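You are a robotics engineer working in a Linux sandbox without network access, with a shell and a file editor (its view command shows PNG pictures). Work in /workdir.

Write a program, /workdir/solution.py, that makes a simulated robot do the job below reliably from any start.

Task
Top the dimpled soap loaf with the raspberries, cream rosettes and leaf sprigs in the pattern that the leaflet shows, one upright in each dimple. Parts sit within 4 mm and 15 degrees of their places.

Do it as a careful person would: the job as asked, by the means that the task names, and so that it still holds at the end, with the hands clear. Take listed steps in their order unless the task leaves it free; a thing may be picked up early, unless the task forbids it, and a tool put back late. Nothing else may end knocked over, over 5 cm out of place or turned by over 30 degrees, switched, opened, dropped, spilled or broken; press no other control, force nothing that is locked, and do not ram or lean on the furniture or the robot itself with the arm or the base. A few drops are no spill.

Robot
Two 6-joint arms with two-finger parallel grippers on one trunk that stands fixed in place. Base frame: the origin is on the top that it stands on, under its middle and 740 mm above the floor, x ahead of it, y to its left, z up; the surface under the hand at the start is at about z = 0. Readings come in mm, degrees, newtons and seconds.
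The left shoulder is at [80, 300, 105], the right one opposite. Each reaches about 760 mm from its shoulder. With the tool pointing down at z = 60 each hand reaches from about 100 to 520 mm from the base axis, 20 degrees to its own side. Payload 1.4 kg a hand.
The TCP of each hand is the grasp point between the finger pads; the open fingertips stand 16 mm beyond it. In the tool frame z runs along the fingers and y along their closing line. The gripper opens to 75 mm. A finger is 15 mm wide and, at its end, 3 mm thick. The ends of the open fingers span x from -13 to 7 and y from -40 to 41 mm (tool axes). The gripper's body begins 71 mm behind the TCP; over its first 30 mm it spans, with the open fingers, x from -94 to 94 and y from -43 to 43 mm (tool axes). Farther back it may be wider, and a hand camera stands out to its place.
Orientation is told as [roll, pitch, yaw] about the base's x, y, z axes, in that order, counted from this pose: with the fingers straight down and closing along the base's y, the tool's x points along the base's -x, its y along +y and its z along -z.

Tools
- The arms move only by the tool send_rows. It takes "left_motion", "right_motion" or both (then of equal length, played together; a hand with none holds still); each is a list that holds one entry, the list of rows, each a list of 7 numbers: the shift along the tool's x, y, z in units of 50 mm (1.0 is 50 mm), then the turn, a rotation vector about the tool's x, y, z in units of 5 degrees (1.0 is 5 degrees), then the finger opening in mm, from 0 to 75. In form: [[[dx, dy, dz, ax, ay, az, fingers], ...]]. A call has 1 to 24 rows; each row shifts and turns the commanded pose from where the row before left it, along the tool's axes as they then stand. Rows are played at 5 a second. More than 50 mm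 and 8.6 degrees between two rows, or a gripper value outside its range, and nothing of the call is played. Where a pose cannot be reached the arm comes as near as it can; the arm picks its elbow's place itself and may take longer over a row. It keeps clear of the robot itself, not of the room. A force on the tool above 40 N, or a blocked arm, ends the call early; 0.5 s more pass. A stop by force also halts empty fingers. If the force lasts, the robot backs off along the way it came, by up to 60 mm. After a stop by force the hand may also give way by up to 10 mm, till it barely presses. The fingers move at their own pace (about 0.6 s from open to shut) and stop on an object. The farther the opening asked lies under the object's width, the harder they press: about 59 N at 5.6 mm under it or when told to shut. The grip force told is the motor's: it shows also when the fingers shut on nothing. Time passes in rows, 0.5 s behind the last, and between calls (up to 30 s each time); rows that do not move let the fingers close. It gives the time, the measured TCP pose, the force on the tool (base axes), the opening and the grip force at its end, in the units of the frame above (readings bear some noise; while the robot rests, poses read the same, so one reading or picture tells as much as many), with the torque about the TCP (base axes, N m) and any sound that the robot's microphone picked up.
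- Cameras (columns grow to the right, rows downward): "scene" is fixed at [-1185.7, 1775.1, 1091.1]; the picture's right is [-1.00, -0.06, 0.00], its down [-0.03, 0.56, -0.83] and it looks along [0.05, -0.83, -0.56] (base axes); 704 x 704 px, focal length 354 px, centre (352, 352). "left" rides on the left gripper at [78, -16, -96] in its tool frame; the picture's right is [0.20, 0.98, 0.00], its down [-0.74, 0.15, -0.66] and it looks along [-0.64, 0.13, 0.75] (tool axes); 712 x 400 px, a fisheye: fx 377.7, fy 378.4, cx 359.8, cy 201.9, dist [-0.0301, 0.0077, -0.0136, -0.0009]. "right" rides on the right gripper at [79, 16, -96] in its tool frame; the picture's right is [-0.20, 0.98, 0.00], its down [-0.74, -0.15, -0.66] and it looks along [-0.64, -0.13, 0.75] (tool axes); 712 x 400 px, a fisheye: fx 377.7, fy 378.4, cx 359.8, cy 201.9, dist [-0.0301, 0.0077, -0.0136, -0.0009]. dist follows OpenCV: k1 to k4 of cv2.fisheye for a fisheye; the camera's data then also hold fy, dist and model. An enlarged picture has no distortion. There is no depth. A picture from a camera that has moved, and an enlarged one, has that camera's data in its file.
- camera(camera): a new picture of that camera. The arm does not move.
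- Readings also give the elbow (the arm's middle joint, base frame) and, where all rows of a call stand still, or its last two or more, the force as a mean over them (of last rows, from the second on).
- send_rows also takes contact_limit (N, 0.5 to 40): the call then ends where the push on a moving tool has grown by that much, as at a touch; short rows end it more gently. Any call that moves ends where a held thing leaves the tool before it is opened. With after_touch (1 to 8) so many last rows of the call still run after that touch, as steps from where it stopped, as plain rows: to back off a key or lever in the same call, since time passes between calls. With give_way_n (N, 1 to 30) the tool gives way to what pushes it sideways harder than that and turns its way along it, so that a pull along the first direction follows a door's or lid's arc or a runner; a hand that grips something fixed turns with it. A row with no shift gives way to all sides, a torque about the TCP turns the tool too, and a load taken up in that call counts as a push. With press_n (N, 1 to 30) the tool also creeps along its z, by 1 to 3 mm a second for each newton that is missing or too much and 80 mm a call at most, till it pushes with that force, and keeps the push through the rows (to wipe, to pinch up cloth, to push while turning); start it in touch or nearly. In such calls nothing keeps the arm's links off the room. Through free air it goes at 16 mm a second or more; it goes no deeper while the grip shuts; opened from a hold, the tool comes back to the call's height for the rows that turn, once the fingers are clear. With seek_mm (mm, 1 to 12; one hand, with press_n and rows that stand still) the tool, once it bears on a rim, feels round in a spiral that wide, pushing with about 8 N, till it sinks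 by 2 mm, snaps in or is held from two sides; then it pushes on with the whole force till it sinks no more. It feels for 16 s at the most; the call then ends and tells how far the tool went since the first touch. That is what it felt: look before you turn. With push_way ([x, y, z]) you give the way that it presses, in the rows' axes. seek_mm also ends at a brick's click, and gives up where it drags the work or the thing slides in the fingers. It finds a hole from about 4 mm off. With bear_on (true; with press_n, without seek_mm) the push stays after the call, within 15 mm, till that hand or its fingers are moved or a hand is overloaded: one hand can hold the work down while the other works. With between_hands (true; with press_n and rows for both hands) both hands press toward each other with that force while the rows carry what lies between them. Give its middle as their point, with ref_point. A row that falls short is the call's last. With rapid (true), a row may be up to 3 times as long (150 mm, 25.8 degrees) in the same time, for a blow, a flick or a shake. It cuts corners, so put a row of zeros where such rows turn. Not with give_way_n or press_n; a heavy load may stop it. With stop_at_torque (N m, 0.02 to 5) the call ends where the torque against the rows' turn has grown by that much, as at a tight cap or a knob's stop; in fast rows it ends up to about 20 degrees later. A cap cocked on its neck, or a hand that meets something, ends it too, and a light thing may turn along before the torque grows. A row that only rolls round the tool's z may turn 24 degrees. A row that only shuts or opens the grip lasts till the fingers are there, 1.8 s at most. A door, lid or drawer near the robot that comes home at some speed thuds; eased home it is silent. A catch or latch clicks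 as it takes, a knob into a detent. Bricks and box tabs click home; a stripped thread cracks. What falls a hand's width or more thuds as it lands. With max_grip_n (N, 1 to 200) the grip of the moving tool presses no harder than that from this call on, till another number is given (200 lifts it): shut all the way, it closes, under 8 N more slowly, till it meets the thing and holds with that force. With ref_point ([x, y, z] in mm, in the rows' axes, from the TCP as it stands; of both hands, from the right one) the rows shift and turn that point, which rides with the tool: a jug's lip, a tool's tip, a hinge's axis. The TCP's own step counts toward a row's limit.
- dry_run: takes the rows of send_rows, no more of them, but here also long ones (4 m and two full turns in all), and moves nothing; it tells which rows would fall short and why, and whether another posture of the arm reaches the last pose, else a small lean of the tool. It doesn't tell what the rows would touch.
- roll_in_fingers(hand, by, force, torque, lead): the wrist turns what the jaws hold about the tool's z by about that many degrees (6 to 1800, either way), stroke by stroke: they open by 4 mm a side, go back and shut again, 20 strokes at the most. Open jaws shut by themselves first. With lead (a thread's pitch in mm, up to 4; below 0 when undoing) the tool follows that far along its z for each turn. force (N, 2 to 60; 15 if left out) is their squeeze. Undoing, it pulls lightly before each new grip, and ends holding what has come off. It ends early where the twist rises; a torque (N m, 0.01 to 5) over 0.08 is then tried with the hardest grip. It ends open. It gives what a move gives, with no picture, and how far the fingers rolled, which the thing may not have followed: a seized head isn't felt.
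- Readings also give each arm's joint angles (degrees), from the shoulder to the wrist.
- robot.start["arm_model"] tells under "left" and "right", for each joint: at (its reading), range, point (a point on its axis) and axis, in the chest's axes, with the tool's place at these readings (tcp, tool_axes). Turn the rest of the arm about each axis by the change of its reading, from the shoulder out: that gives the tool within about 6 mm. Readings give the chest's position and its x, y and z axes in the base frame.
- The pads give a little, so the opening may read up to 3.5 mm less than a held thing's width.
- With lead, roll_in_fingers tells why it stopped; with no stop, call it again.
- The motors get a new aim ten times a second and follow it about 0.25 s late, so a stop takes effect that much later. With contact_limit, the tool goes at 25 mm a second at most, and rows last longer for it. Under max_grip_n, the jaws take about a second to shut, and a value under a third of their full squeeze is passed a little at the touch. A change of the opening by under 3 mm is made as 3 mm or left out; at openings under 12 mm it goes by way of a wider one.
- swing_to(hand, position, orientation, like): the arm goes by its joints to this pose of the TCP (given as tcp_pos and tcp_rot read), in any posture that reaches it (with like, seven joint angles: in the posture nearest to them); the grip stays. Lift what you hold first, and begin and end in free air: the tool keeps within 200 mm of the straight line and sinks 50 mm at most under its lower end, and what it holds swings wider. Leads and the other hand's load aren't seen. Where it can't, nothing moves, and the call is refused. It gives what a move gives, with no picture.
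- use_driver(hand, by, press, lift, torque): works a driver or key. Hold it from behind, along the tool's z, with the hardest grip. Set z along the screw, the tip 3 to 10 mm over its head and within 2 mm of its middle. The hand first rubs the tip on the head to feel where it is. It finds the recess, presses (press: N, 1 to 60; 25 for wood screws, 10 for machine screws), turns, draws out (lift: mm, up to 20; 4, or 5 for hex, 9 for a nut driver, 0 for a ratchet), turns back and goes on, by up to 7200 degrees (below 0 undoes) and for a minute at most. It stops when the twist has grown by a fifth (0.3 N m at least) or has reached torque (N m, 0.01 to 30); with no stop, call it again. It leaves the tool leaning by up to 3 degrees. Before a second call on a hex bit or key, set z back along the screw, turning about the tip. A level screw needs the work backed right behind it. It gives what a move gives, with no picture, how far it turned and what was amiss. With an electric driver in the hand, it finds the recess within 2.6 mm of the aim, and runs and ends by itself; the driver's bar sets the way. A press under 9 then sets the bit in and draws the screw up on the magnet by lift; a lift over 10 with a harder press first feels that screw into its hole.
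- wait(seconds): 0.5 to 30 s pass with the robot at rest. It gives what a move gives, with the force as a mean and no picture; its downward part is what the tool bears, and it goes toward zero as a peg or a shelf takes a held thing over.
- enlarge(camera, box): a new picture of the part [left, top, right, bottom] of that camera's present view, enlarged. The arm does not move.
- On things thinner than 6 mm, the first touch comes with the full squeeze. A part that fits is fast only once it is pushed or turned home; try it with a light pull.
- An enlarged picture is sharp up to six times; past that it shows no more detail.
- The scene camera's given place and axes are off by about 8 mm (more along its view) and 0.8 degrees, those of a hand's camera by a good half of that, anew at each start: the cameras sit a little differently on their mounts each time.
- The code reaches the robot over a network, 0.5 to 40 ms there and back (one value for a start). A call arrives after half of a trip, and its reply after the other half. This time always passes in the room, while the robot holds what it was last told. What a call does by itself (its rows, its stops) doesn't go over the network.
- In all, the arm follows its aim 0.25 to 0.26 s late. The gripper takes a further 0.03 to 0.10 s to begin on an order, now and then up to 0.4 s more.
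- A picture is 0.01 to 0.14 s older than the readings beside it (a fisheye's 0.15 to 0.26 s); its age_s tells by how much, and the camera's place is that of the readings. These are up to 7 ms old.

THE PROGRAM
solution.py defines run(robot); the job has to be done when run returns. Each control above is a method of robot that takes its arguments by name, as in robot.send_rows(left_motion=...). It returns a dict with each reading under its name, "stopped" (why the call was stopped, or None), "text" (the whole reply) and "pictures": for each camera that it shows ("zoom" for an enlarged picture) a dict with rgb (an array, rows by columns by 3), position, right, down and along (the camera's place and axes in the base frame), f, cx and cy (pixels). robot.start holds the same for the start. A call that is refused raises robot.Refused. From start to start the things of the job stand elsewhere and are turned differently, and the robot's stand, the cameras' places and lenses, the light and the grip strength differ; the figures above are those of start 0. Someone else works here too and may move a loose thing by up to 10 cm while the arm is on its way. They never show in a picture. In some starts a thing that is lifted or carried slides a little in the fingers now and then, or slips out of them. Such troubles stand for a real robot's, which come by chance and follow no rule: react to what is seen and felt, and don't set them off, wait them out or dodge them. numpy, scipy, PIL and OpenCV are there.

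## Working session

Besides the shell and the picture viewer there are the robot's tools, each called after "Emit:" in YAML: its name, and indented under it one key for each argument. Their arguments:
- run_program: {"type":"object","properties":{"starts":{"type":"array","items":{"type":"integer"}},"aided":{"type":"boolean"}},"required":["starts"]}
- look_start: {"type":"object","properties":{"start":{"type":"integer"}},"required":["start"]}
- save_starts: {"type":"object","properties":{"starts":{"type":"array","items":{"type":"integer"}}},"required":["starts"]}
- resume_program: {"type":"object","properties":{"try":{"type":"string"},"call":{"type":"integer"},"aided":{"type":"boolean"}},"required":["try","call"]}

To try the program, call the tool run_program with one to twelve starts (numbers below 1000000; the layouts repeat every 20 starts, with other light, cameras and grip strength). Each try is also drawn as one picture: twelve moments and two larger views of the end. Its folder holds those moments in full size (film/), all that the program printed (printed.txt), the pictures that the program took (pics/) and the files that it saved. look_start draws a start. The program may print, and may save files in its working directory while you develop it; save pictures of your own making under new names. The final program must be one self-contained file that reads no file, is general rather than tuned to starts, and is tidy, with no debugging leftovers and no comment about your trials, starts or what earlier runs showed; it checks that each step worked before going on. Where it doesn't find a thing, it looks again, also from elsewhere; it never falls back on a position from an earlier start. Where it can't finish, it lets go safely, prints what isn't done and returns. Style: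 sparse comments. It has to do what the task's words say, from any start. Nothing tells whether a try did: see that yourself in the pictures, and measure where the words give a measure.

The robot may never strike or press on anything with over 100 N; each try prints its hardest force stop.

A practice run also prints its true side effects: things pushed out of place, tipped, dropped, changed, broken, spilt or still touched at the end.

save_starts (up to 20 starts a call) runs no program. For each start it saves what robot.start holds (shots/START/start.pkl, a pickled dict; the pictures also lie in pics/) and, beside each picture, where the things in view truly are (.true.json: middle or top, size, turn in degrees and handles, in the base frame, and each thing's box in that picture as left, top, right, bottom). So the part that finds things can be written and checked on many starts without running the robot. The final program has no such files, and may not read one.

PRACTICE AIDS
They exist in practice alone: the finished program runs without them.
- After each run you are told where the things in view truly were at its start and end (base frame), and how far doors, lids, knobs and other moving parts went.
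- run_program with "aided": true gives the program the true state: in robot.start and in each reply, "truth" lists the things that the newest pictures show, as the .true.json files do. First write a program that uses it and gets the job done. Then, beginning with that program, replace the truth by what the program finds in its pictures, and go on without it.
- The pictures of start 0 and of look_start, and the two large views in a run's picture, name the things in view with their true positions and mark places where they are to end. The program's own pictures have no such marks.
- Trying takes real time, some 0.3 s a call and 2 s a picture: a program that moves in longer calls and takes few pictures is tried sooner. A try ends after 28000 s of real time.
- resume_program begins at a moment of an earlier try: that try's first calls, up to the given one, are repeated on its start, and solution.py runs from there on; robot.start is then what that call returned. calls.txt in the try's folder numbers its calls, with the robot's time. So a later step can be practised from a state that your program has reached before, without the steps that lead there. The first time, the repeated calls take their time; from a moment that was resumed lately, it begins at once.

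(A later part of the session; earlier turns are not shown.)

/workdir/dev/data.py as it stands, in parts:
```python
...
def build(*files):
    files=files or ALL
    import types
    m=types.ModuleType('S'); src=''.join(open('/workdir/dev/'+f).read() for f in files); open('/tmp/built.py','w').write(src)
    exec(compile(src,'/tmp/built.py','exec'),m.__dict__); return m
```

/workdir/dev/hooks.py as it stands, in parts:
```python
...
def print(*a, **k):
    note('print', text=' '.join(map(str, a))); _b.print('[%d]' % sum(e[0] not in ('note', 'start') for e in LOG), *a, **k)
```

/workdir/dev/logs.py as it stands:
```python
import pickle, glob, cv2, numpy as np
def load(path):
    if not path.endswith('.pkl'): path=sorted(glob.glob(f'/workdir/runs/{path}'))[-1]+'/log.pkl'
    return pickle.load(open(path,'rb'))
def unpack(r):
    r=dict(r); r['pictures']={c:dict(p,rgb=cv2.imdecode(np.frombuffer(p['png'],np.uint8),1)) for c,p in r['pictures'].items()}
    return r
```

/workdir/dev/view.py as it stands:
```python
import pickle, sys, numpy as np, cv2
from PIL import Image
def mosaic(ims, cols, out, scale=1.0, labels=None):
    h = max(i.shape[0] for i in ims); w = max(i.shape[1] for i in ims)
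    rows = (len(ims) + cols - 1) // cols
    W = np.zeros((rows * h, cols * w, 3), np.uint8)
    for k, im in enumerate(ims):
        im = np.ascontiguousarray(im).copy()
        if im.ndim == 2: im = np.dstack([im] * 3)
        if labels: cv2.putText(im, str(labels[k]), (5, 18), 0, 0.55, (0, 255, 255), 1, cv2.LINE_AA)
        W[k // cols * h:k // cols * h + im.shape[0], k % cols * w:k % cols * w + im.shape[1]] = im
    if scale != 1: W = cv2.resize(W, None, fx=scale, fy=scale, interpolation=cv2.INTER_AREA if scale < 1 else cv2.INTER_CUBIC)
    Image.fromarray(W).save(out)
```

Emit:
run_program:
  starts: [60,61,62,63,64,65,66,67,68,69,70,71]
  aided: true

```text
start 60: the program ran to its end; ended at 890 s after 549 calls; force stops 0; side effects: none; picture: runs/019_start60/film.png
truly, at the start (base frame, mm): dimpled soap loaf middle [247.0, -66.0, 44.0], turned 110.0 degrees; raspberry embed middle [322.0, 190.0, 14.0], turned -65.0 degrees; raspberry embed middle [226.0, 235.0, 14.0], turned -43.0 degrees; raspberry embed middle [272.0, 281.0, 14.0], turned 51.0 degrees; raspberry embed middle [272.0, 235.0, 14.0], turned 98.0 degrees; raspberry embed middle [272.0, 189.0, 14.0], turned 145.0 degrees; raspberry embed middle [318.0, 281.0, 14.0], turned -168.0 degrees; raspberry embed middle [318.0, 235.0, 14.0], turned -121.0 degrees; cream rosette middle [223.0, -299.0, 15.0], turned -90.0 degrees; cream rosette middle [223.0, -345.0, 15.0], turned -43.0 degrees; cream rosette middle [223.0, -391.0, 15.0], turned 4.0 degrees; cream rosette middle [269.0, -299.0, 15.0], turned 51.0 degrees; cream rosette middle [269.0, -345.0, 15.0], turned 98.0 degrees; cream rosette middle [269.0, -391.0, 15.0], turned 145.0 degrees; leaf sprig middle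 [317.0, -336.0, 17.0], turned -143.0 degrees; leaf sprig middle [351.0, -400.0, 17.0], turned 8.0 degrees
truly, at the end (base frame, mm): dimpled soap loaf middle [247.0, -66.0, 44.0], turned 110.0 degrees; raspberry embed middle [202.0, 53.0, 83.0], turned -101.0 degrees; raspberry embed middle [245.0, -133.0, 83.0], turned -131.0 degrees; raspberry embed middle [293.0, -183.0, 83.0], turned -2.0 degrees; raspberry embed middle [293.0, -115.0, 83.0], turned 28.0 degrees; raspberry embed middle [261.0, -104.0, 83.0], turned 50.0 degrees; raspberry embed middle [201.0, -15.0, 83.0], turned 34.0 degrees; raspberry embed middle [232.0, -25.0, 83.0], turned 140.0 degrees; raspberry embed middle [250.0, 3.0, 83.0], turned -146.0 degrees; cream rosette middle [236.0, 41.0, 84.0], turned -7.0 degrees; cream rosette middle [218.0, 12.0, 84.0], turned 48.0 degrees; cream rosette middle [214.0, -56.0, 84.0], turned 75.0 degrees; cream rosette middle [279.0, -76.0, 84.0], turned 87.0 degrees; cream rosette middle [276.0, -144.0, 84.0], turned 155.0 degrees; cream rosette middle [258.0, -174.0, 84.0], turned -157.0 degrees; leaf sprig middle [186.0, 23.0, 86.0], turned -115.0 degrees
[549] real 1616 s, cpu 60 s, 1725 entries

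start 61: the program ran to its end; ended at 908 s after 569 calls; force stops 0; side effects: none; picture: runs/019_start61/film.png
truly, at the start (base frame, mm): dimpled soap loaf middle [226.0, -19.0, 44.0], turned -139.0 degrees; raspberry embed middle [226.0, 331.0, 14.0], turned -90.0 degrees; raspberry embed middle [226.0, 285.0, 14.0], turned -43.0 degrees; raspberry embed middle [226.0, 239.0, 14.0], turned 4.0 degrees; raspberry embed middle [272.0, 331.0, 14.0], turned 51.0 degrees; raspberry embed middle [272.0, 285.0, 14.0], turned 98.0 degrees; raspberry embed middle [272.0, 239.0, 14.0], turned 145.0 degrees; raspberry embed middle [318.0, 331.0, 14.0], turned -168.0 degrees; raspberry embed middle [318.0, 285.0, 14.0], turned -121.0 degrees; cream rosette middle [223.0, -249.0, 15.0], turned -90.0 degrees; cream rosette middle [223.0, -295.0, 15.0], turned -43.0 degrees; cream rosette middle [223.0, -341.0, 15.0], turned 4.0 degrees; cream rosette middle [269.0, -249.0, 15.0], turned 51.0 degrees; cream rosette middle [269.0, -295.0, 15.0], turned 98.0 degrees; cream rosette middle [363.0, -356.0, 15.0], turned -58.0 degrees; leaf sprig middle [315.0, -249.0, 17.0], turned -90.0 degrees
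truly, at the end (base frame, mm): dimpled soap loaf middle [226.0, -19.0, 44.0], turned -139.0 degrees; raspberry embed middle [196.0, -80.0, 83.0], turned 178.0 degrees; raspberry embed middle [130.0, -100.0, 83.0], turned -128.0 degrees; raspberry embed middle [161.0, -39.0, 83.0], turned -39.0 degrees; raspberry embed middle [290.0, 1.0, 83.0], turned -10.0 degrees; raspberry embed middle [193.0, -45.0, 83.0], turned 64.0 degrees; raspberry embed middle [257.0, 9.0, 83.0], turned 101.0 degrees; raspberry embed middle [321.0, 63.0, 83.0], turned 161.0 degrees; raspberry embed middle [255.0, 44.0, 83.0], turned -165.0 degrees; cream rosette middle [323.0, 28.0, 84.0], turned -158.0 degrees; cream rosette middle [290.0, 35.0, 84.0], turned 39.0 degrees; cream rosette middle [225.0, 15.0, 84.0], turned 119.0 degrees; cream rosette middle [162.0, -73.0, 84.0], turned 109.0 degrees; cream rosette middle [128.0, -68.0, 84.0], turned -171.0 degrees; cream rosette middle [228.0, -54.0, 84.0], turned 111.0 degrees; leaf sprig middle [226.0, -20.0, 86.0], turned -34.0 degrees
[569] real 1606 s, cpu 61 s, 1748 entries

start 62: the program ran to its end; ended at 941 s after 568 calls; force stops 0; side effects: none; picture: runs/019_start62/film.png
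truly, at the start (base frame, mm): dimpled soap loaf middle [199.0, 92.0, 44.0], turned 84.0 degrees; raspberry embed middle [176.0, 431.0, 14.0], turned -90.0 degrees; raspberry embed middle [176.0, 385.0, 14.0], turned -43.0 degrees; raspberry embed middle [176.0, 339.0, 14.0], turned 4.0 degrees; raspberry embed middle [222.0, 431.0, 14.0], turned 51.0 degrees; raspberry embed middle [222.0, 385.0, 14.0], turned 98.0 degrees; raspberry embed middle [222.0, 339.0, 14.0], turned 145.0 degrees; raspberry embed middle [268.0, 431.0, 14.0], turned -168.0 degrees; raspberry embed middle [276.0, 333.0, 14.0], turned -150.0 degrees; cream rosette middle [302.0, -254.0, 15.0], turned -165.0 degrees; cream rosette middle [219.0, -195.0, 15.0], turned 98.0 degrees; cream rosette middle [219.0, -241.0, 15.0], turned 145.0 degrees; leaf sprig middle [265.0, -149.0, 17.0], turned -90.0 degrees; leaf sprig middle [265.0, -241.0, 17.0], turned 4.0 degrees; leaf sprig middle [311.0, -149.0, 17.0], turned 51.0 degrees; leaf sprig middle [313.0, -214.0, 17.0], turned -116.0 degrees
truly, at the end (base frame, mm): dimpled soap loaf middle [199.0, 92.0, 44.0], turned 84.0 degrees; raspberry embed middle [219.0, 27.0, 83.0], turned 166.0 degrees; raspberry embed middle [210.0, 218.0, 83.0], turned -76.0 degrees; raspberry embed middle [205.0, 133.0, 83.0], turned -27.0 degrees; raspberry embed middle [196.0, 51.0, 83.0], turned -5.0 degrees; raspberry embed middle [233.0, 152.0, 83.0], turned 135.0 degrees; raspberry embed middle [180.0, 157.0, 83.0], turned 169.0 degrees; cream rosette middle [238.0, 193.0, 84.0], turned -61.0 degrees; cream rosette middle [191.0, 7.0, 84.0], turned 59.0 degrees; cream rosette middle [208.0, 175.0, 84.0], turned 15.0 degrees; cream rosette middle [223.0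, 68.0, 84.0], turned 81.0 degrees; cream rosette middle [173.0, 116.0, 84.0], turned 160.0 degrees; leaf sprig middle [199.0, 93.0, 86.0], turned -23.0 degrees; leaf sprig middle [184.0, 199.0, 86.0], turned -121.0 degrees; leaf sprig middle [228.0, 109.0, 86.0], turned 16.0 degrees; leaf sprig middle [214.0, -16.0, 86.0], turned 32.0 degrees
[568] real 1741 s, cpu 68 s, 1764 entries

start 63: the program ran to its end; ended at 1067 s after 629 calls; force stops 0; side effects: none; picture: runs/019_start63/film.png
truly, at the start (base frame, mm): dimpled soap loaf middle [312.0, 91.0, 44.0], turned -79.0 degrees; raspberry embed middle [271.0, 428.0, 14.0], turned -90.0 degrees; raspberry embed middle [271.0, 382.0, 14.0], turned -43.0 degrees; raspberry embed middle [272.0, 336.0, 14.0], turned 4.0 degrees; raspberry embed middle [317.0, 428.0, 14.0], turned 51.0 degrees; raspberry embed middle [360.0, 372.0, 14.0], turned -37.0 degrees; raspberry embed middle [318.0, 336.0, 14.0], turned 145.0 degrees; raspberry embed middle [363.0, 428.0, 14.0], turned -168.0 degrees; raspberry embed middle [357.0, 330.0, 14.0], turned 5.0 degrees; cream rosette middle [273.0, -149.0, 15.0], turned -90.0 degrees; cream rosette middle [273.0, -195.0, 15.0], turned -43.0 degrees; cream rosette middle [273.0, -241.0, 15.0], turned 4.0 degrees; cream rosette middle [319.0, -149.0, 15.0], turned 51.0 degrees; cream rosette middle [319.0, -195.0, 15.0], turned 98.0 degrees; cream rosette middle [319.0, -241.0, 15.0], turned 145.0 degrees; leaf sprig middle [365.0, -149.0, 17.0], turned -90.0 degrees
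truly, at the end (base frame, mm): dimpled soap loaf middle [312.0, 91.0, 44.0], turned -79.0 degrees; raspberry embed middle [349.0, 35.0, 83.0], turned -146.0 degrees; raspberry embed middle [297.0, 23.0, 83.0], turned -63.0 degrees; raspberry embed middle [336.0, -31.0, 83.0], turned -56.0 degrees; raspberry embed middle [303.0, 133.0, 83.0], turned -11.0 degrees; raspberry embed middle [326.0, 157.0, 83.0], turned -38.0 degrees; raspberry embed middle [319.0, 50.0, 83.0], turned 83.0 degrees; raspberry embed middle [289.0, 215.0, 83.0], turned 148.0 degrees; raspberry embed middle [275.0, 147.0, 83.0], turned -14.0 degrees; cream rosette middle [320.0, 199.0, 84.0], turned -52.0 degrees; cream rosette middle [297.0, 173.0, 84.0], turned -4.0 degrees; cream rosette middle [281.0, 106.0, 84.0], turned 11.0 degrees; cream rosette middle [305.0, -18.0, 84.0], turned 60.0 degrees; cream rosette middle [328.0, 7.0, 84.0], turned 134.0 degrees; cream rosette middle [342.0, 76.0, 84.0], turned 157.0 degrees; leaf sprig middle [312.0, 91.0, 86.0], turned -56.0 degrees
[269] the left hand was stopped: stopped in row 5 (left hand): the held thing left the tool; the commanded pose is now the measured one
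[629] real 1889 s, cpu 84 s, 1947 entries

start 64: the program ran to its end; ended at 959 s after 583 calls; force stops 0; side effects: none; picture: runs/019_start64/film.png
truly, at the start (base frame, mm): dimpled soap loaf middle [269.0, 40.0, 44.0], turned -110.0 degrees; raspberry embed middle [222.0, 379.0, 14.0], turned -88.0 degrees; raspberry embed middle [320.0, 285.0, 14.0], turned -170.0 degrees; raspberry embed middle [268.0, 380.0, 14.0], turned 53.0 degrees; raspberry embed middle [269.0, 334.0, 14.0], turned 100.0 degrees; raspberry embed middle [271.0, 288.0, 14.0], turned 147.0 degrees; raspberry embed middle [314.0, 382.0, 14.0], turned -166.0 degrees; raspberry embed middle [315.0, 336.0, 14.0], turned -119.0 degrees; cream rosette middle [223.0, -245.0, 15.0], turned -43.0 degrees; cream rosette middle [223.0, -291.0, 15.0], turned 4.0 degrees; cream rosette middle [269.0, -199.0, 15.0], turned 51.0 degrees; cream rosette middle [269.0, -245.0, 15.0], turned 98.0 degrees; cream rosette middle [269.0, -291.0, 15.0], turned 145.0 degrees; leaf sprig middle [355.0, -283.0, 17.0], turned 10.0 degrees; leaf sprig middle [315.0, -245.0, 17.0], turned -43.0 degrees; leaf sprig middle [315.0, -291.0, 17.0], turned 4.0 degrees
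truly, at the end (base frame, mm): dimpled soap loaf middle [269.0, 40.0, 44.0], turned -110.0 degrees; raspberry embed middle [273.0, -27.0, 83.0], turned -171.0 degrees; raspberry embed middle [266.0, 109.0, 83.0], turned 163.0 degrees; raspberry embed middle [226.0, -77.0, 83.0], turned -73.0 degrees; raspberry embed middle [283.0, 80.0, 83.0], turned -8.0 degrees; raspberry embed middle [254.0, 0.0, 83.0], turned 68.0 degrees; raspberry embed middle [221.0, -10.0, 83.0], turned 126.0 degrees; raspberry embed middle [312.0, 158.0, 83.0], turned 150.0 degrees; raspberry embed middle [316.0, 90.0, 83.0], turned -153.0 degrees; cream rosette middle [332.0, 129.0, 84.0], turned -71.0 degrees; cream rosette middle [251.0, 68.0, 84.0], turned 135.0 degrees; cream rosette middle [298.0, 118.0, 84.0], turned 131.0 degrees; cream rosette middle [208.0, -49.0, 84.0], turned 176.0 degrees; cream rosette middle [240.0, -39.0, 84.0], turned 138.0 degrees; cream rosette middle [287.0, 10.0, 84.0], turned 158.0 degrees; leaf sprig middle [269.0, 39.0, 86.0], turned 46.0 degrees
[583] real 1736 s, cpu 68 s, 1795 entries

start 65: the program ran to its end; ended at 1163 s after 699 calls; force stops 0; side effects: none; picture: runs/019_start65/film.png
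truly, at the start (base frame, mm): dimpled soap loaf middle [312.0, -119.0, 44.0], turned 154.0 degrees; raspberry embed middle [132.0, 111.0, 14.0], turned 143.0 degrees; raspberry embed middle [165.0, 78.0, 14.0], turned -170.0 degrees; raspberry embed middle [207.0, 118.0, 14.0], turned -159.0 degrees; raspberry embed middle [166.0, 162.0, 14.0], turned -67.0 degrees; cream rosette middle [472.0, -294.0, 15.0], turned -47.0 degrees; cream rosette middle [504.0, -328.0, 15.0], turned 0.0 degrees; cream rosette middle [535.0, -361.0, 15.0], turned 47.0 degrees; cream rosette middle [506.0, -263.0, 15.0], turned 94.0 degrees; cream rosette middle [537.0, -296.0, 15.0], turned 141.0 degrees; cream rosette middle [569.0, -330.0, 15.0], turned -172.0 degrees; leaf sprig middle [540.0, -231.0, 17.0], turned -47.0 degrees; leaf sprig middle [571.0, -265.0, 17.0], turned 0.0 degrees; leaf sprig middle [619.0, -283.0, 17.0], turned -43.0 degrees; leaf sprig middle [574.0, -200.0, 17.0], turned 94.0 degrees; leaf sprig middle [605.0, -234.0, 17.0], turned 141.0 degrees
truly, at the end (base frame, mm): dimpled soap loaf middle [312.0, -119.0, 44.0], turned 154.0 degrees; raspberry embed middle [380.0, -122.0, 83.0], turned -30.0 degrees; raspberry embed middle [242.0, -117.0, 83.0], turned -3.0 degrees; raspberry embed middle [266.0, -68.0, 83.0], turned 36.0 degrees; raspberry embed middle [426.0, -172.0, 83.0], turned -3.0 degrees; raspberry embed middle [348.0, -137.0, 83.0], turned 76.0 degrees; raspberry embed middle [275.0, -100.0, 83.0], turned 156.0 degrees; raspberry embed middle [197.0, -62.0, 83.0], turned -179.0 degrees; raspberry embed middle [358.0, -170.0, 83.0], turned -124.0 degrees; cream rosette middle [230.0, -48.0, 84.0], turned 8.0 degrees; cream rosette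 middle [237.0, -83.0, 84.0], turned 10.0 degrees; cream rosette middle [387.0, -155.0, 84.0], turned 85.0 degrees; cream rosette middle [281.0, -134.0, 84.0], turned 124.0 degrees; cream rosette middle [343.0, -103.0, 84.0], turned -173.0 degrees; cream rosette middle [395.0, -188.0, 84.0], turned -134.0 degrees; leaf sprig middle [206.0, -98.0, 86.0], turned -24.0 degrees
[154] the right hand was stopped: stopped in row 2 (right hand): the held thing left the tool; the commanded pose is now the measured one
[611] unseat 4 R suspect
[699] real 2174 s, cpu 85 s, 2314 entries

start 66: the program ran to its end; ended at 906 s after 568 calls; force stops 0; side effects: none; picture: runs/019_start66/film.png
truly, at the start (base frame, mm): dimpled soap loaf middle [198.0, -15.0, 44.0], turned -103.0 degrees; raspberry embed middle [222.0, 331.0, 14.0], turned 51.0 degrees; raspberry embed middle [279.0, 238.0, 14.0], turned 80.0 degrees; raspberry embed middle [222.0, 239.0, 14.0], turned 145.0 degrees; raspberry embed middle [268.0, 331.0, 14.0], turned -168.0 degrees; raspberry embed middle [268.0, 285.0, 14.0], turned -121.0 degrees; cream rosette middle [173.0, -249.0, 15.0], turned -90.0 degrees; cream rosette middle [173.0, -295.0, 15.0], turned -43.0 degrees; cream rosette middle [304.0, -346.0, 15.0], turned -43.0 degrees; cream rosette middle [219.0, -249.0, 15.0], turned 51.0 degrees; cream rosette middle [219.0, -295.0, 15.0], turned 98.0 degrees; cream rosette middle [219.0, -341.0, 15.0], turned 145.0 degrees; leaf sprig middle [265.0, -249.0, 17.0], turned -90.0 degrees; leaf sprig middle [265.0, -295.0, 17.0], turned -43.0 degrees; leaf sprig middle [174.0, -341.0, 17.0], turned -129.0 degrees; leaf sprig middle [311.0, -249.0, 17.0], turned 51.0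 degrees
truly, at the end (base frame, mm): dimpled soap loaf middle [198.0, -15.0, 44.0], turned -103.0 degrees; raspberry embed middle [160.0, -71.0, 83.0], turned -126.0 degrees; raspberry embed middle [226.0, 109.0, 83.0], turned -45.0 degrees; raspberry embed middle [210.0, -81.0, 83.0], turned -32.0 degrees; raspberry embed middle [239.0, 40.0, 83.0], turned 69.0 degrees; raspberry embed middle [187.0, 52.0, 83.0], turned 135.0 degrees; raspberry embed middle [208.0, 28.0, 83.0], turned -177.0 degrees; cream rosette middle [177.0, 11.0, 84.0], turned 68.0 degrees; cream rosette middle [217.0, 66.0, 84.0], turned 46.0 degrees; cream rosette middle [248.0, 81.0, 84.0], turned 149.0 degrees; cream rosette middle [220.0, -41.0, 84.0], turned -154.0 degrees; leaf sprig middle [167.0, -29.0, 86.0], turned 26.0 degrees; leaf sprig middle [197.0, 94.0, 86.0], turned 66.0 degrees; leaf sprig middle [201.0, -123.0, 86.0], turned -44.0 degrees; leaf sprig middle [199.0, -16.0, 86.0], turned 75.0 degrees; leaf sprig middle [229.0, -1.0, 86.0], turned 138.0 degrees
[318] the right hand was stopped: stopped in row 8 (right hand): the held thing left the tool; the commanded pose is now the measured one
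[568] real 1671 s, cpu 63 s, 1760 entries

start 67: the program ran to its end; ended at 917 s after 561 calls; force stops 0; side effects: none; picture: runs/019_start67/film.png
truly, at the start (base frame, mm): dimpled soap loaf middle [184.0, 39.0, 44.0], turned -71.0 degrees; raspberry embed middle [225.0, 375.0, 14.0], turned 55.0 degrees; raspberry embed middle [228.0, 329.0, 14.0], turned 102.0 degrees; raspberry embed middle [231.0, 284.0, 14.0], turned 149.0 degrees; raspberry embed middle [271.0, 378.0, 14.0], turned -164.0 degrees; raspberry embed middle [279.0, 299.0, 14.0], turned -145.0 degrees; cream rosette middle [173.0, -199.0, 15.0], turned -90.0 degrees; cream rosette middle [173.0, -245.0, 15.0], turned -43.0 degrees; cream rosette middle [173.0, -291.0, 15.0], turned 4.0 degrees; cream rosette middle [219.0, -199.0, 15.0], turned 51.0 degrees; cream rosette middle [219.0, -245.0, 15.0], turned 98.0 degrees; cream rosette middle [219.0, -291.0, 15.0], turned 145.0 degrees; leaf sprig middle [265.0, -199.0, 17.0], turned -90.0 degrees; leaf sprig middle [265.0, -245.0, 17.0], turned -43.0 degrees; leaf sprig middle [265.0, -291.0, 17.0], turned 4.0 degrees; leaf sprig middle [304.0, -192.0, 17.0], turned 3.0 degrees
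truly, at the end (base frame, mm): dimpled soap loaf middle [184.0, 39.0, 44.0], turned -71.0 degrees; raspberry embed middle [142.0, 158.0, 83.0], turned -128.0 degrees; raspberry embed middle [225.0, -79.0, 83.0], turned 180.0 degrees; raspberry embed middle [180.0, -29.0, 83.0], turned -154.0 degrees; raspberry embed middle [139.0, 91.0, 83.0], turned 32.0 degrees; raspberry embed middle [229.0, -13.0, 83.0], turned 56.0 degrees; raspberry embed middle [197.0, 0.0, 83.0], turned 89.0 degrees; raspberry embed middle [190.0, 107.0, 83.0], turned 177.0 degrees; raspberry embed middle [171.0, 77.0, 83.0], turned 140.0 degrees; cream rosette middle [175.0, 146.0, 84.0], turned -30.0 degrees; cream rosette middle [193.0, -70.0, 84.0], turned 8.0 degrees; cream rosette middle [151.0, 50.0, 84.0], turned 13.0 degrees; cream rosette middle [212.0, -41.0, 84.0], turned 106.0 degrees; cream rosette middle [216.0, 27.0, 84.0], turned 154.0 degrees; cream rosette middle [157.0, 117.0, 84.0], turned -122.0 degrees; leaf sprig middle [184.0, 39.0, 86.0], turned -84.0 degrees
[561] real 1694 s, cpu 61 s, 1740 entries

start 68: the program ran to its end; ended at 861 s after 541 calls; force stops 0; side effects: none; picture: runs/019_start68/film.png
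truly, at the start (base frame, mm): dimpled soap loaf middle [225.0, -100.0, 44.0], turned -103.0 degrees; raspberry embed middle [261.0, 230.0, 14.0], turned 54.0 degrees; raspberry embed middle [263.0, 184.0, 14.0], turned 101.0 degrees; raspberry embed middle [266.0, 138.0, 14.0], turned 148.0 degrees; raspberry embed middle [307.0, 233.0, 14.0], turned -165.0 degrees; raspberry embed middle [309.0, 187.0, 14.0], turned -118.0 degrees; cream rosette middle [226.0, -337.0, 15.0], turned -90.0 degrees; cream rosette middle [226.0, -383.0, 15.0], turned -43.0 degrees; cream rosette middle [226.0, -429.0, 15.0], turned 4.0 degrees; cream rosette middle [272.0, -338.0, 15.0], turned 51.0 degrees; cream rosette middle [272.0, -384.0, 15.0], turned 98.0 degrees; cream rosette middle [272.0, -430.0, 15.0], turned 145.0 degrees; leaf sprig middle [318.0, -338.0, 17.0], turned -90.0 degrees; leaf sprig middle [318.0, -384.0, 17.0], turned -43.0 degrees; leaf sprig middle [318.0, -430.0, 17.0], turned 4.0 degrees; leaf sprig middle [361.0, -433.0, 17.0], turned 67.0 degrees
truly, at the end (base frame, mm): dimpled soap loaf middle [225.0, -100.0, 44.0], turned -103.0 degrees; raspberry embed middle [238.0, -168.0, 83.0], turned -140.0 degrees; raspberry embed middle [184.0, -155.0, 83.0], turned -55.0 degrees; raspberry embed middle [198.0, -223.0, 83.0], turned -36.0 degrees; raspberry embed middle [215.0, -140.0, 83.0], turned -5.0 degrees; raspberry embed middle [235.0, -58.0, 83.0], turned 66.0 degrees; raspberry embed middle [266.0, -45.0, 83.0], turned 127.0 degrees; raspberry embed middle [213.0, -32.0, 83.0], turned -176.0 degrees; raspberry embed middle [254.0, 23.0, 83.0], turned -149.0 degrees; cream rosette middle [276.0, -5.0, 84.0], turned -60.0 degrees; cream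 rosette middle [245.0, -19.0, 84.0], turned 35.0 degrees; cream rosette middle [247.0, -127.0, 84.0], turned 49.0 degrees; cream rosette middle [205.0, -74.0, 84.0], turned 80.0 degrees; cream rosette middle [206.0, -182.0, 84.0], turned 163.0 degrees; cream rosette middle [176.0, -196.0, 84.0], turned -166.0 degrees; leaf sprig middle [224.0, 8.0, 86.0], turned 73.0 degrees
[541] real 1544 s, cpu 56 s, 1689 entries

start 69: the program ran to its end; ended at 926 s after 573 calls; force stops 0; side effects: none; picture: runs/019_start69/film.png
truly, at the start (base frame, mm): dimpled soap loaf middle [331.0, 53.0, 44.0], turned -88.0 degrees; raspberry embed middle [270.0, 352.0, 14.0], turned 139.0 degrees; raspberry embed middle [371.0, 286.0, 14.0], turned 70.0 degrees; raspberry embed middle [271.0, 290.0, 14.0], turned 5.0 degrees; raspberry embed middle [315.0, 383.0, 14.0], turned 52.0 degrees; raspberry embed middle [316.0, 337.0, 14.0], turned 99.0 degrees; raspberry embed middle [317.0, 291.0, 14.0], turned 146.0 degrees; raspberry embed middle [361.0, 384.0, 14.0], turned -167.0 degrees; raspberry embed middle [362.0, 338.0, 14.0], turned -120.0 degrees; cream rosette middle [273.0, -199.0, 15.0], turned -90.0 degrees; cream rosette middle [273.0, -245.0, 15.0], turned -43.0 degrees; cream rosette middle [273.0, -291.0, 15.0], turned 4.0 degrees; cream rosette middle [319.0, -199.0, 15.0], turned 51.0 degrees; cream rosette middle [319.0, -245.0, 15.0], turned 98.0 degrees; cream rosette middle [319.0, -291.0, 15.0], turned 145.0 degrees; leaf sprig middle [365.0, -199.0, 17.0], turned -90.0 degrees
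truly, at the end (base frame, mm): dimpled soap loaf middle [331.0, 53.0, 44.0], turned -88.0 degrees; raspberry embed middle [354.0, 117.0, 83.0], turned 65.0 degrees; raspberry embed middle [328.0, 95.0, 83.0], turned -2.0 degrees; raspberry embed middle [331.0, 13.0, 83.0], turned 25.0 degrees; raspberry embed middle [359.0, -7.0, 83.0], turned 113.0 degrees; raspberry embed middle [325.0, 179.0, 83.0], turned 156.0 degrees; raspberry embed middle [300.0, 115.0, 83.0], turned -143.0 degrees; cream rosette middle [355.0, 159.0, 84.0], turned -49.0 degrees; cream rosette middle [327.0, 137.0, 84.0], turned 20.0 degrees; cream rosette middle [334.0, -32.0, 84.0], turned 132.0 degrees; cream rosette middle [358.0, 34.0, 84.0], turned 162.0 degrees; leaf sprig middle [330.0, 53.0, 86.0], turned -52.0 degrees; leaf sprig middle [358.0, 75.0, 86.0], turned -3.0 degrees; leaf sprig middle [301.0, 155.0, 86.0], turned 24.0 degrees; leaf sprig middle [362.0, -52.0, 86.0], turned 30.0 degrees; raspberry tray middle [316.0, 337.0, 6.0], turned -89.0 degrees
[573] real 1672 s, cpu 64 s, 1784 entries

start 70: the program ran to its end; ended at 894 s after 564 calls; force stops 0; side effects: none; picture: runs/019_start70/film.png
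truly, at the start (base frame, mm): dimpled soap loaf middle [237.0, -13.0, 44.0], turned -101.0 degrees; raspberry embed middle [236.0, 329.0, 14.0], turned -94.0 degrees; raspberry embed middle [233.0, 283.0, 14.0], turned -47.0 degrees; raspberry embed middle [230.0, 237.0, 14.0], turned 0.0 degrees; raspberry embed middle [282.0, 326.0, 14.0], turned 47.0 degrees; raspberry embed middle [279.0, 280.0, 14.0], turned 94.0 degrees; raspberry embed middle [276.0, 234.0, 14.0], turned 141.0 degrees; raspberry embed middle [328.0, 322.0, 14.0], turned -172.0 degrees; raspberry embed middle [332.0, 256.0, 14.0], turned 172.0 degrees; cream rosette middle [223.0, -249.0, 15.0], turned -90.0 degrees; cream rosette middle [223.0, -295.0, 15.0], turned -43.0 degrees; cream rosette middle [223.0, -341.0, 15.0], turned 4.0 degrees; cream rosette middle [269.0, -249.0, 15.0], turned 51.0 degrees; cream rosette middle [269.0, -295.0, 15.0], turned 98.0 degrees; cream rosette middle [269.0, -341.0, 15.0], turned 145.0 degrees; leaf sprig middle [315.0, -249.0, 17.0], turned -90.0 degrees
truly, at the end (base frame, mm): dimpled soap loaf middle [237.0, -13.0, 44.0], turned -101.0 degrees; raspberry embed middle [214.0, -135.0, 83.0], turned -136.0 degrees; raspberry embed middle [251.0, -79.0, 83.0], turned -19.0 degrees; raspberry embed middle [244.0, 30.0, 83.0], turned -17.0 degrees; raspberry embed middle [228.0, -53.0, 83.0], turned 59.0 degrees; raspberry embed middle [223.0, 54.0, 83.0], turned 121.0 degrees; raspberry embed middle [275.0, 44.0, 83.0], turned 173.0 degrees; raspberry embed middle [261.0, 110.0, 83.0], turned 138.0 degrees; cream rosette middle [214.0, 13.0, 84.0], turned -85.0 degrees; cream rosette middle [282.0, 84.0, 84.0], turned 70.0 degrees; cream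 rosette middle [252.0, 69.0, 84.0], turned 82.0 degrees; cream rosette middle [259.0, -39.0, 84.0], turned 129.0 degrees; cream rosette middle [221.0, -96.0, 84.0], turned -151.0 degrees; leaf sprig middle [236.0, -14.0, 86.0], turned -63.0 degrees; leaf sprig middle [229.0, 95.0, 86.0], turned -36.0 degrees; leaf sprig middle [206.0, -29.0, 86.0], turned 15.0 degrees
[479] the right hand was stopped: stopped in row 2 (right hand): the held thing left the tool; the commanded pose is now the measured one
[564] real 1652 s, cpu 65 s, 1769 entries

start 71: the program ran to its end; ended at 1123 s after 673 calls; force stops 0; side effects: none; picture: runs/019_start71/film.png
truly, at the start (base frame, mm): dimpled soap loaf middle [230.0, -17.0, 44.0], turned -49.0 degrees; raspberry embed middle [219.0, 323.0, 14.0], turned -89.0 degrees; raspberry embed middle [220.0, 277.0, 14.0], turned -42.0 degrees; raspberry embed middle [265.0, 324.0, 14.0], turned 52.0 degrees; raspberry embed middle [323.0, 228.0, 14.0], turned -132.0 degrees; raspberry embed middle [267.0, 232.0, 14.0], turned 146.0 degrees; raspberry embed middle [311.0, 325.0, 14.0], turned -167.0 degrees; raspberry embed middle [312.0, 279.0, 14.0], turned -120.0 degrees; cream rosette middle [223.0, -295.0, 15.0], turned -43.0 degrees; cream rosette middle [223.0, -341.0, 15.0], turned 4.0 degrees; cream rosette middle [269.0, -249.0, 15.0], turned 51.0 degrees; cream rosette middle [311.0, -254.0, 15.0], turned -24.0 degrees; cream rosette middle [269.0, -341.0, 15.0], turned 145.0 degrees; leaf sprig middle [355.0, -355.0, 17.0], turned -119.0 degrees; leaf sprig middle [315.0, -295.0, 17.0], turned -43.0 degrees; leaf sprig middle [315.0, -341.0, 17.0], turned 4.0 degrees
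truly, at the end (base frame, mm): dimpled soap loaf middle [230.0, -17.0, 44.0], turned -49.0 degrees; raspberry embed middle [313.0, -111.0, 83.0], turned 176.0 degrees; raspberry embed middle [252.0, -81.0, 83.0], turned -159.0 degrees; raspberry embed middle [257.0, -48.0, 83.0], turned -38.0 degrees; raspberry embed middle [291.0, -46.0, 83.0], turned 40.0 degrees; raspberry embed middle [208.0, 47.0, 83.0], turned 128.0 degrees; raspberry embed middle [169.0, 14.0, 83.0], turned 61.0 degrees; raspberry embed middle [201.0, 15.0, 83.0], turned 155.0 degrees; raspberry embed middle [148.0, 77.0, 83.0], turned 179.0 degrees; cream rosette middle [196.0, -20.0, 84.0], turned -43.0 degrees; cream rosette middle [181.0, 79.0, 84.0], turned 17.0 degrees; cream rosette middle [175.0, 46.0, 84.0], turned -20.0 degrees; cream rosette middle [285.0, -81.0, 84.0], turned 80.0 degrees; cream rosette middle [279.0, -115.0, 84.0], turned 16.0 degrees; cream rosette middle [264.0, -16.0, 84.0], turned -150.0 degrees; leaf sprig middle [230.0, -18.0, 86.0], turned -29.0 degrees
[601] unseat 11 W suspect
[673] real 2065 s, cpu 81 s, 2191 entries
```

```bash
cd /workdir/dev; cat n1.py; cat k1.py; python n1.py '019*' 2>&1 | tail -30
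```

```text
"""each placement against the truth afterwards"""
from lib import *
import sys
S=build(); KIND={'rasp':0,'crea':1,'leaf':2}
def placements(path):
    L=load(path+'/log.pkl'); n=0; out=[]; cur=None; loaf=None
    for t,kw,r in L:
        if t not in('note','start'): n+=1
        if t in('camera','start'):
            for y in r.get('truth') or []:
                if y['name'].startswith('dimpled'): loaf=y
            for c in out:
                if c.get('released') and 'tilt' not in c and not c.get('gone') and loaf:
                    ty=loaf['yaw']*S.DEG; ty+=np.pi*np.round((S.stand_of(sc['loaf'])[2]-ty)/np.pi); W=S.flat((*loaf['centre'][:2],ty))
                    for y in r.get('truth') or []:
                        o=S.apply(S.inv(W),y['centre'])-S.DIMPLES[c['goal']]
                        if y['size'][0]<40 and KIND.get(y['name'][:4])==c['kind'] and S.norm(o[:2])<14 and y['centre'][2]<95: c['tilt']=y['tilt']; c['off']=S.apply(S.turn(2,S.stand_of(sc['loaf'])[2]),o); c['z']=y['centre'][2]
        if t!='note': continue
        if kw=='looked': sc=r['scene']
        if kw=='pick':
            for c in out:
                if c.get('released') and S.norm(S.apply(sc['loaf'],S.DIMPLES[c['goal']])-r['T'][:3,3])<14: c['gone']=True
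            pick=r
        if kw=='place': cur=dict(n=n,side=r['side'],kind=r['kind'],grip=r['grip'],pick=pick,run=path[-7:])
        if kw=='carried': cur['goal']=r['goal']; cur['site']=r['site']
        if kw=='perched': cur['forced']=True
        if kw=='lowered': cur.update(G=r['G'],lean=r['lean'],pose=r['pose'],held=r['held'],n=n); out.append(cur)
        if kw=='grip' and 'place' in r['where'].split('<')[:2] and out and out[-1] is cur: cur['released']=True
    return out
if __name__=='__main__':
  for path in runs(*sys.argv[1:]):
    print(path[-7:],' '.join('%s%s%d%s%s'%(c['side'][0],'RWL'[c['kind']],c['goal'],'f' if c.get('forced') else '','?' if 'tilt' not in c else '' if c['tilt']<3 else '[%d@%d]'%(c['tilt'],c['n'])) for c in placements(path)))
"""story of a run: picks of suspects, examinations vs truth, inspections: k1.py RUN [from to]"""
import sys; from logs import *; from data import build
S=build(); KIND={'rasp':0,'crea':1,'leaf':2}
def f(v): return '('+' '.join('%.0f'%x for x in np.ravel(v))+')'
def att(T): return '%s t%.0f y%.0f'%(f(S.apply(T,10*S.UP)),np.degrees(np.arccos(T[2,2])),np.degrees(np.arctan2(T[1,2],T[0,2])))
L=load(sys.argv[1]); lo,hi=(map(int,sys.argv[2:4]) if len(sys.argv)>3 else (0,1e9)); n=0; first=np.eye(4); truth=[]; recent=[]; lastfit=None; npic=0
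def near(kind,c):
    for tr in recent[::-1]:
        P=[y for y in tr if y['size'][0]<40 and KIND.get(y['name'][:4])==kind and S.norm(np.array(y['centre'])-c)<25]
        if P: y=min(P,key=lambda y:S.norm(np.array(y['centre'])-c)); return 'true %s t%d'%(f(y['centre']),y['tilt'])
    return 'true -'
for t,kw,r in L:
    if t not in('note','start'): n+=1
    if t=='camera': recent=(recent+[r.get('truth') or []])[-3:]; npic+=1
    if t!='note' or not lo<=n<=hi: continue
    if kw=='examine': npic=0; first=r['T']
    if kw=='examined': print(n,' examined','RWL'[r['kind']],f(S.apply(first,10*S.UP)),'->',att(r['T']),'kept' if r['kept'] else 'GONE',npic,near(r['kind'],S.apply(r['T'],10*S.UP)))
    if kw=='forgot' and 'examine' not in r['where'].split('<'): print(n,' forgot','RWL'[r['kind']],att(r['T']),near(r['kind'],S.apply(r['T'],10*S.UP)))
    if kw=='pick' and (len(sys.argv)>4 or r['T'][2,2]<0.9 or r['T'][2,3]>60 or r['T'][2,3]<2): print(n,'pick',r['side'][0],'RWL'[r['kind']],att(r['T']),'tilt %.0f'%np.degrees(np.arcsin(-r['grasp'][2,0])))
    if kw=='carried' and (len(sys.argv)>4 or not isinstance(r['goal'],int)): print(n,'  to',r['goal'] if isinstance(r['goal'],int) else f(r['site'][:3,3]))
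    if kw=='part': lastfit=r
    if kw=='seated' and not r['ok']:
        c=S.apply(r['loaf'],S.DIMPLES[r['dimple']]+6*S.UP); T=lastfit['T']
        print(n,' unseated',r['dimple'],'RWL'[r['kind']],r['n'],T is not None and '%s share %.2f'%(np.round(S.apply(T,10*S.UP)-c,1),lastfit['share'])+' t%.0f'%np.degrees(np.arccos(T[2,2])),near(r['kind'],c))
    if kw=='print':
        extra=' share %.2f %s'%(lastfit['share'] or 0,near(lastfit['kind'],S.apply(lastfit['guess'],10*S.UP))) if 'as expected' in r['text'] else ''
        print(n,'>>',r['text'][:70]+extra)
start60 rR6 lR1 lR14 lR8 lR4 lR10 lR17 lR12 rW18 rW11 rW3 rW15 rW7 rW0 rL5 rL16? rL9? rL2? rL13?
start61 lR6 lR14 lR1 lR8 lR17 lR10 lR4 lR12 rW11 rW11 rW3 rW18 rW0 rW7 rW15 rL5? rL2 rL9 rL16? rL13?
start62 lR6 lR1 lR14 lR8 lR10 lR4 lR17 lR12 lW18 lW11 rW3 rW15 rW7 rW0 lL5 rL16? rL9 rL2? rL13?
start63 lR6 lR1 lR14 lR8 lR10 lR4 lR17 lR12 lW18 lW11 rW3 rW15 rW7 rW0 rL5? rL16? rL9 rL2? rL13?
start64 lR6 lR14 lR1 lR8 lR10 lR17 lR4 lR12 lW18 rW11 rW3 rW15 rW7 rW0 rL5 rL16 rL2 rL9 rL13?
start65 rR6 rR1 rR4[18@170] rR4[18@170] rR14 rR8 rR8 rR10 rR17 lR12 rW18 rW11 rW3 rW15 rW7 rW0 rL5 rL16 rL9 rL2 rL13[73@574] rR4
start66 lR6 lR1 lR14 lR8 lR10 lR4 lR17 lR12 rW18 rW11 rW3 rW15 rW0 rW7 rL5 rL2 rL16 rL9 rL13?
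start67 lR6 lR1 lR14 lR8 lR4 lR10 lR17 lR12 rW18 rW11 rW3 rW15 rW7 rW0 rL5 rL5 rL16 rL9 rL2? rL13?
start68 rR6 lR1 rR14 lR8 lR10 lR4 lR17 lR12 rW18 rW11 rW3 rW15 rW7 rW0 rL5 rL16 rL2 rL9? rL13?
start69 lR6 lR1 lR14 lR8 lR10 lR4 lR17 lR12 lW18 rW11 rW3 rW15 rW7 rW0 rL5 rL16 rL9 rL2? rL13?
start70 lR6 lR6 lR1 lR14 lR8 lR10 lR4 lR17 lR12 rW18 rW11 rW3 rW15 rW7 rW0 rL5 rL2? rL9 rL16? rL13?
start71 lR6 lR1 lR8 lR14 lR4 lR10 lR12 lR17 rW18 rW11[21@336] rW11[21@336] rW3 rW15 rW7 rW0 rL5 rL16 rL9 rL2 rL13? lW11
```

```bash
cd /workdir/dev; python k1.py ../runs/019_start65 | tail -30; echo; python k1.py ../runs/019_start71 | tail; cat i1.py | head -40; python i1.py '019*' | tail -20
```

```text
154 >> the right hand was stopped: stopped in row 2 (right hand): the held th
611 >> unseat 4 R suspect
630  examined R (256 -115 83) -> (258 -113 85) t0 y168 kept 3 true (246 -114 85) t17
630 pick r R (258 -113 85) t0 y168 tilt 10
642   to (130 60 4)

601 >> unseat 11 W suspect
616  examined W (178 44 83) -> (176 40 86) t0 y88 kept 7 true (173 43 86) t21
616 pick l W (176 40 86) t0 y88 tilt -0
628   to (250 260 4)
"""inspection verdicts against the truth"""
from lib import *
import sys,pickle
S=build(); KIND={'rasp':0,'crea':1,'leaf':2}
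def cases(path):
    L=load(path+'/log.pkl'); n=0; out=[]; asked=[]; seen=[]; k=0
    for i,(t,kw,r) in enumerate(L):
        if t not in('note','start'): n+=1
        if t=='camera': seen.append((n,r.get('truth') or []))
        if t!='note': continue
        if kw=='inspect': asked=r['dimples']; k+=1
        if kw=='misfit' and r['dimple'] in asked: out.append(dict(r,n=n,k=k,single=len(asked)==1,run=path[-11:],i=i))
    acts=[]; n=0
    for t,kw,r in L:
        if t not in('note','start'): n+=1
        if t=='note' and kw in('pick','lowered','perched'): acts.append((n,(r['T'] if kw=='pick' else r['G'])[:3,3] if kw!='perched' else r['at']))
    for c in out:
        p=S.apply(c['loaf'],S.DIMPLES[c['dimple']]+6*S.UP)
        near=[n for n,X in acts if S.norm((X-p)[:2])<20]
        lo=max([0]+[n+3 for n in near if n<c['n']]); hi=min([1e9]+[n for n in near if n>=c['n']])
        P=[(abs(n-c['n']),y) for n,tr in seen if lo<=n<=hi for y in tr if y['size'][0]<40 and KIND.get(y['name'][:4])==c['kind'] and S.norm((np.array(y['centre'])-p)[:2])<16 and y['centre'][2]<96]
        y=min(P,key=lambda a:a[0])[1] if P else None
        c['tilt']=y['tilt'] if y else -1; c['z']=y['centre'][2] if y else -1
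    return out
if __name__=='__main__':
    A=[c for path in runs(*sys.argv[1:]) for c in cases(path)]
    pickle.dump(A,open('/tmp/insp.pkl','wb'))
    for run in sorted({c['run'] for c in A}):
        print(run)
        for k in sorted({c['k'] for c in A if c['run']==run}):
            B=[c for c in A if c['run']==run and c['k']==k]
            print('  ',B[0]['n'],len(B[0]['pics']),' '.join('%s%d:%.1f%s'%('RWL'[c['kind']],c['dimple'],c['value'],'' if 0<=c['tilt']<3 else '[%d]'%c['tilt']) for c in B if c['single'] or c['value']>1 or c['tilt']>=3))
   602 11 R4:3.3[17] L13:inf[-1]
   611 4 R4:inf[17]
   621 4 L13:0.1[-1]
   688 7 R4:1.6 R17:1.0
   698 4 R4:1.5
019_start66
   566 9 
019_start67
   560 8 R17:1.1
019_start68
   540 9 
019_start69
   572 13 R1:1.2 W11:1.3 R14:1.1 R17:1.3
019_start70
   563 11 
019_start71
   581 11 L5:2.0 W11:5.1[21]
   592 4 L5:0.6
   601 4 W11:4.2[21]
   671 6 
```

View /workdir/runs/019_start65/film.png

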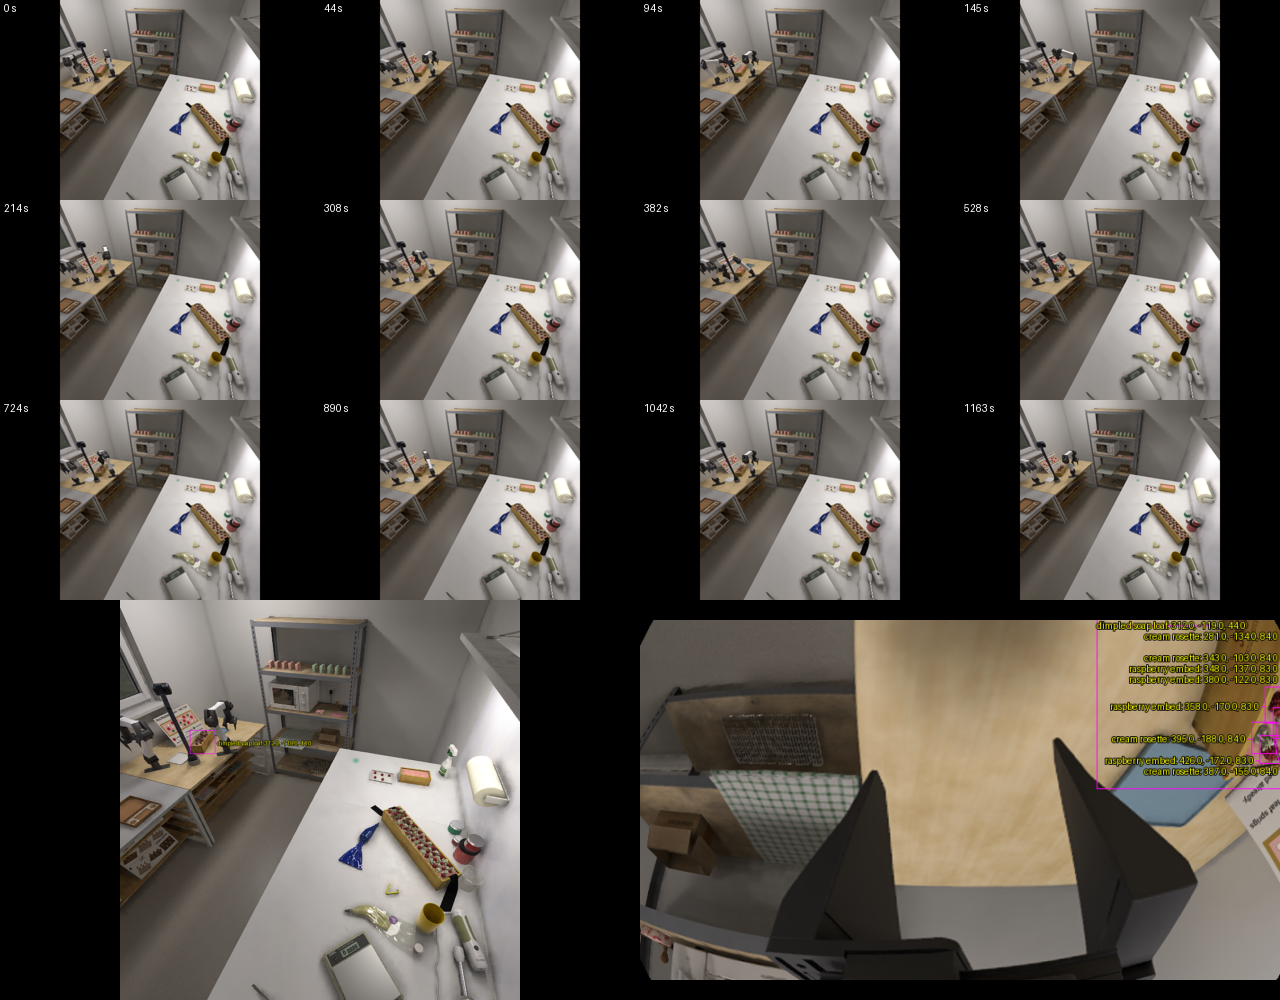

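```bash
cd /workdir/dev; cat k2.py; python - <<'E'
from lib import *
S=build()
L=load('../runs/019_start65/log.pkl'); n=0
for t,kw,r in L:
    if t not in('note','start'): n+=1
    if t=='camera' and n>555:
        print(n,[(y['centre'],y['tilt']) for y in r.get('truth') or [] if y['name'].startswith('leaf')][:5])
    if t=='note' and kw=='carried' and n>555: print(n,r['goal'],r['site'][:3,3].round())
E
```

```text
"""crops round a point with the outline of a given pose: k2.py RUN n:x,y,z ..."""
from lib import *
from view import mosaic
import sys
S=build(); Ls=looks(S,runs(sys.argv[1])[0]); ims=[]; labs=[]
for a in sys.argv[3:]:
    ns,c=a.split(':'); c=np.array(eval(c),float); lo,hi=map(int,(ns+'-'+ns).split('-')[:2])
    for d in Ls:
        if lo<=d['n']<=hi:
            r=[r for k,r in d['after'] if k=='looked'][0]; p=d['pic'](); p.put(r['hand']); rgb=d['rgb'].copy()
            draw(rgb,p,c+14*S.circle(8)); u=p.project(c); w=int(sys.argv[2])
            ims.append(cv2.getRectSubPix(rgb,(w,w),tuple(map(float,u)))); labs.append('%d %s'%(d['n'],''.join(s[0]+s[-1] for s in r['shows'])))
mosaic(ims,6,'../pics/v.png',200/w,labs)
556 [([619.0, -283.0, 17.0], 0)]
563 [([620.0, -284.0, 17.0], 0)]
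566 [([206.0, -98.0, 86.0], 0)]
566 13 [ 431.0 -142.0   73.0]
569 [([305.0, -84.0, 86.0], 0)]
577 [([206.0, -98.0, 86.0], 0)]
579 [([206.0, -98.0, 86.0], 0)]
581 [([305.0, -84.0, 86.0], 0)]
583 [([206.0, -98.0, 86.0], 0)]
586 [([206.0, -98.0, 86.0], 0)]
588 [([206.0, -98.0, 86.0], 0)]
590 [([206.0, -98.0, 86.0], 0)]
592 [([305.0, -84.0, 86.0], 0), ([412.0, -144.0, 85.0], 73), ([313.0, -119.0, 86.0], 0)]
594 [([206.0, -98.0, 86.0], 0)]
596 [([206.0, -98.0, 86.0], 0)]
599 [([206.0, -98.0, 86.0], 0)]
602 [([206.0, -98.0, 86.0], 0)]
604 [([206.0, -98.0, 86.0], 0)]
607 [([206.0, -98.0, 86.0], 0)]
609 [([206.0, -98.0, 86.0], 0)]
611 [([206.0, -98.0, 86.0], 0)]
614 [([206.0, -98.0, 86.0], 0)]
616 [([206.0, -98.0, 86.0], 0)]
618 [([206.0, -98.0, 86.0], 0)]
621 [([206.0, -98.0, 86.0], 0)]
625 [([206.0, -98.0, 86.0], 0)]
627 [([206.0, -98.0, 86.0], 0)]
630 [([206.0, -98.0, 86.0], 0)]
633 [([206.0, -98.0, 86.0], 0)]
635 [([206.0, -98.0, 86.0], 0)]
639 [([206.0, -98.0, 86.0], 0)]
642 [([206.0, -98.0, 86.0], 0)]
642 [[   1.0    0.0    0.0  130.0]
 [   0.0    1.0    0.0   60.0]
 [   0.0    0.0    1.0    4.0]
 [   0.0    0.0    0.0    1.0]] [ 130.0   60.0    4.0]
645 [([206.0, -98.0, 86.0], 0)]
649 [([206.0, -98.0, 86.0], 0)]
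652 [([206.0, -98.0, 86.0], 0)]
654 [([206.0, -98.0, 86.0], 0)]
659 [([206.0, -98.0, 86.0], 0)]
662 [([206.0, -98.0, 86.0], 0)]
662 4 [ 256.0 -115.0   73.0]
665 [([206.0, -98.0, 86.0], 0)]
673 [([206.0, -98.0, 86.0], 0)]
676 [([206.0, -98.0, 86.0], 0)]
678 [([206.0, -98.0, 86.0], 0)]
680 [([206.0, -98.0, 86.0], 0)]
682 [([206.0, -98.0, 86.0], 0)]
684 [([206.0, -98.0, 86.0], 0)]
686 [([206.0, -98.0, 86.0], 0)]
688 [([206.0, -98.0, 86.0], 0)]
691 [([206.0, -98.0, 86.0], 0)]
694 [([206.0, -98.0, 86.0], 0)]
696 [([206.0, -98.0, 86.0], 0)]
698 [([206.0, -98.0, 86.0], 0)]
```

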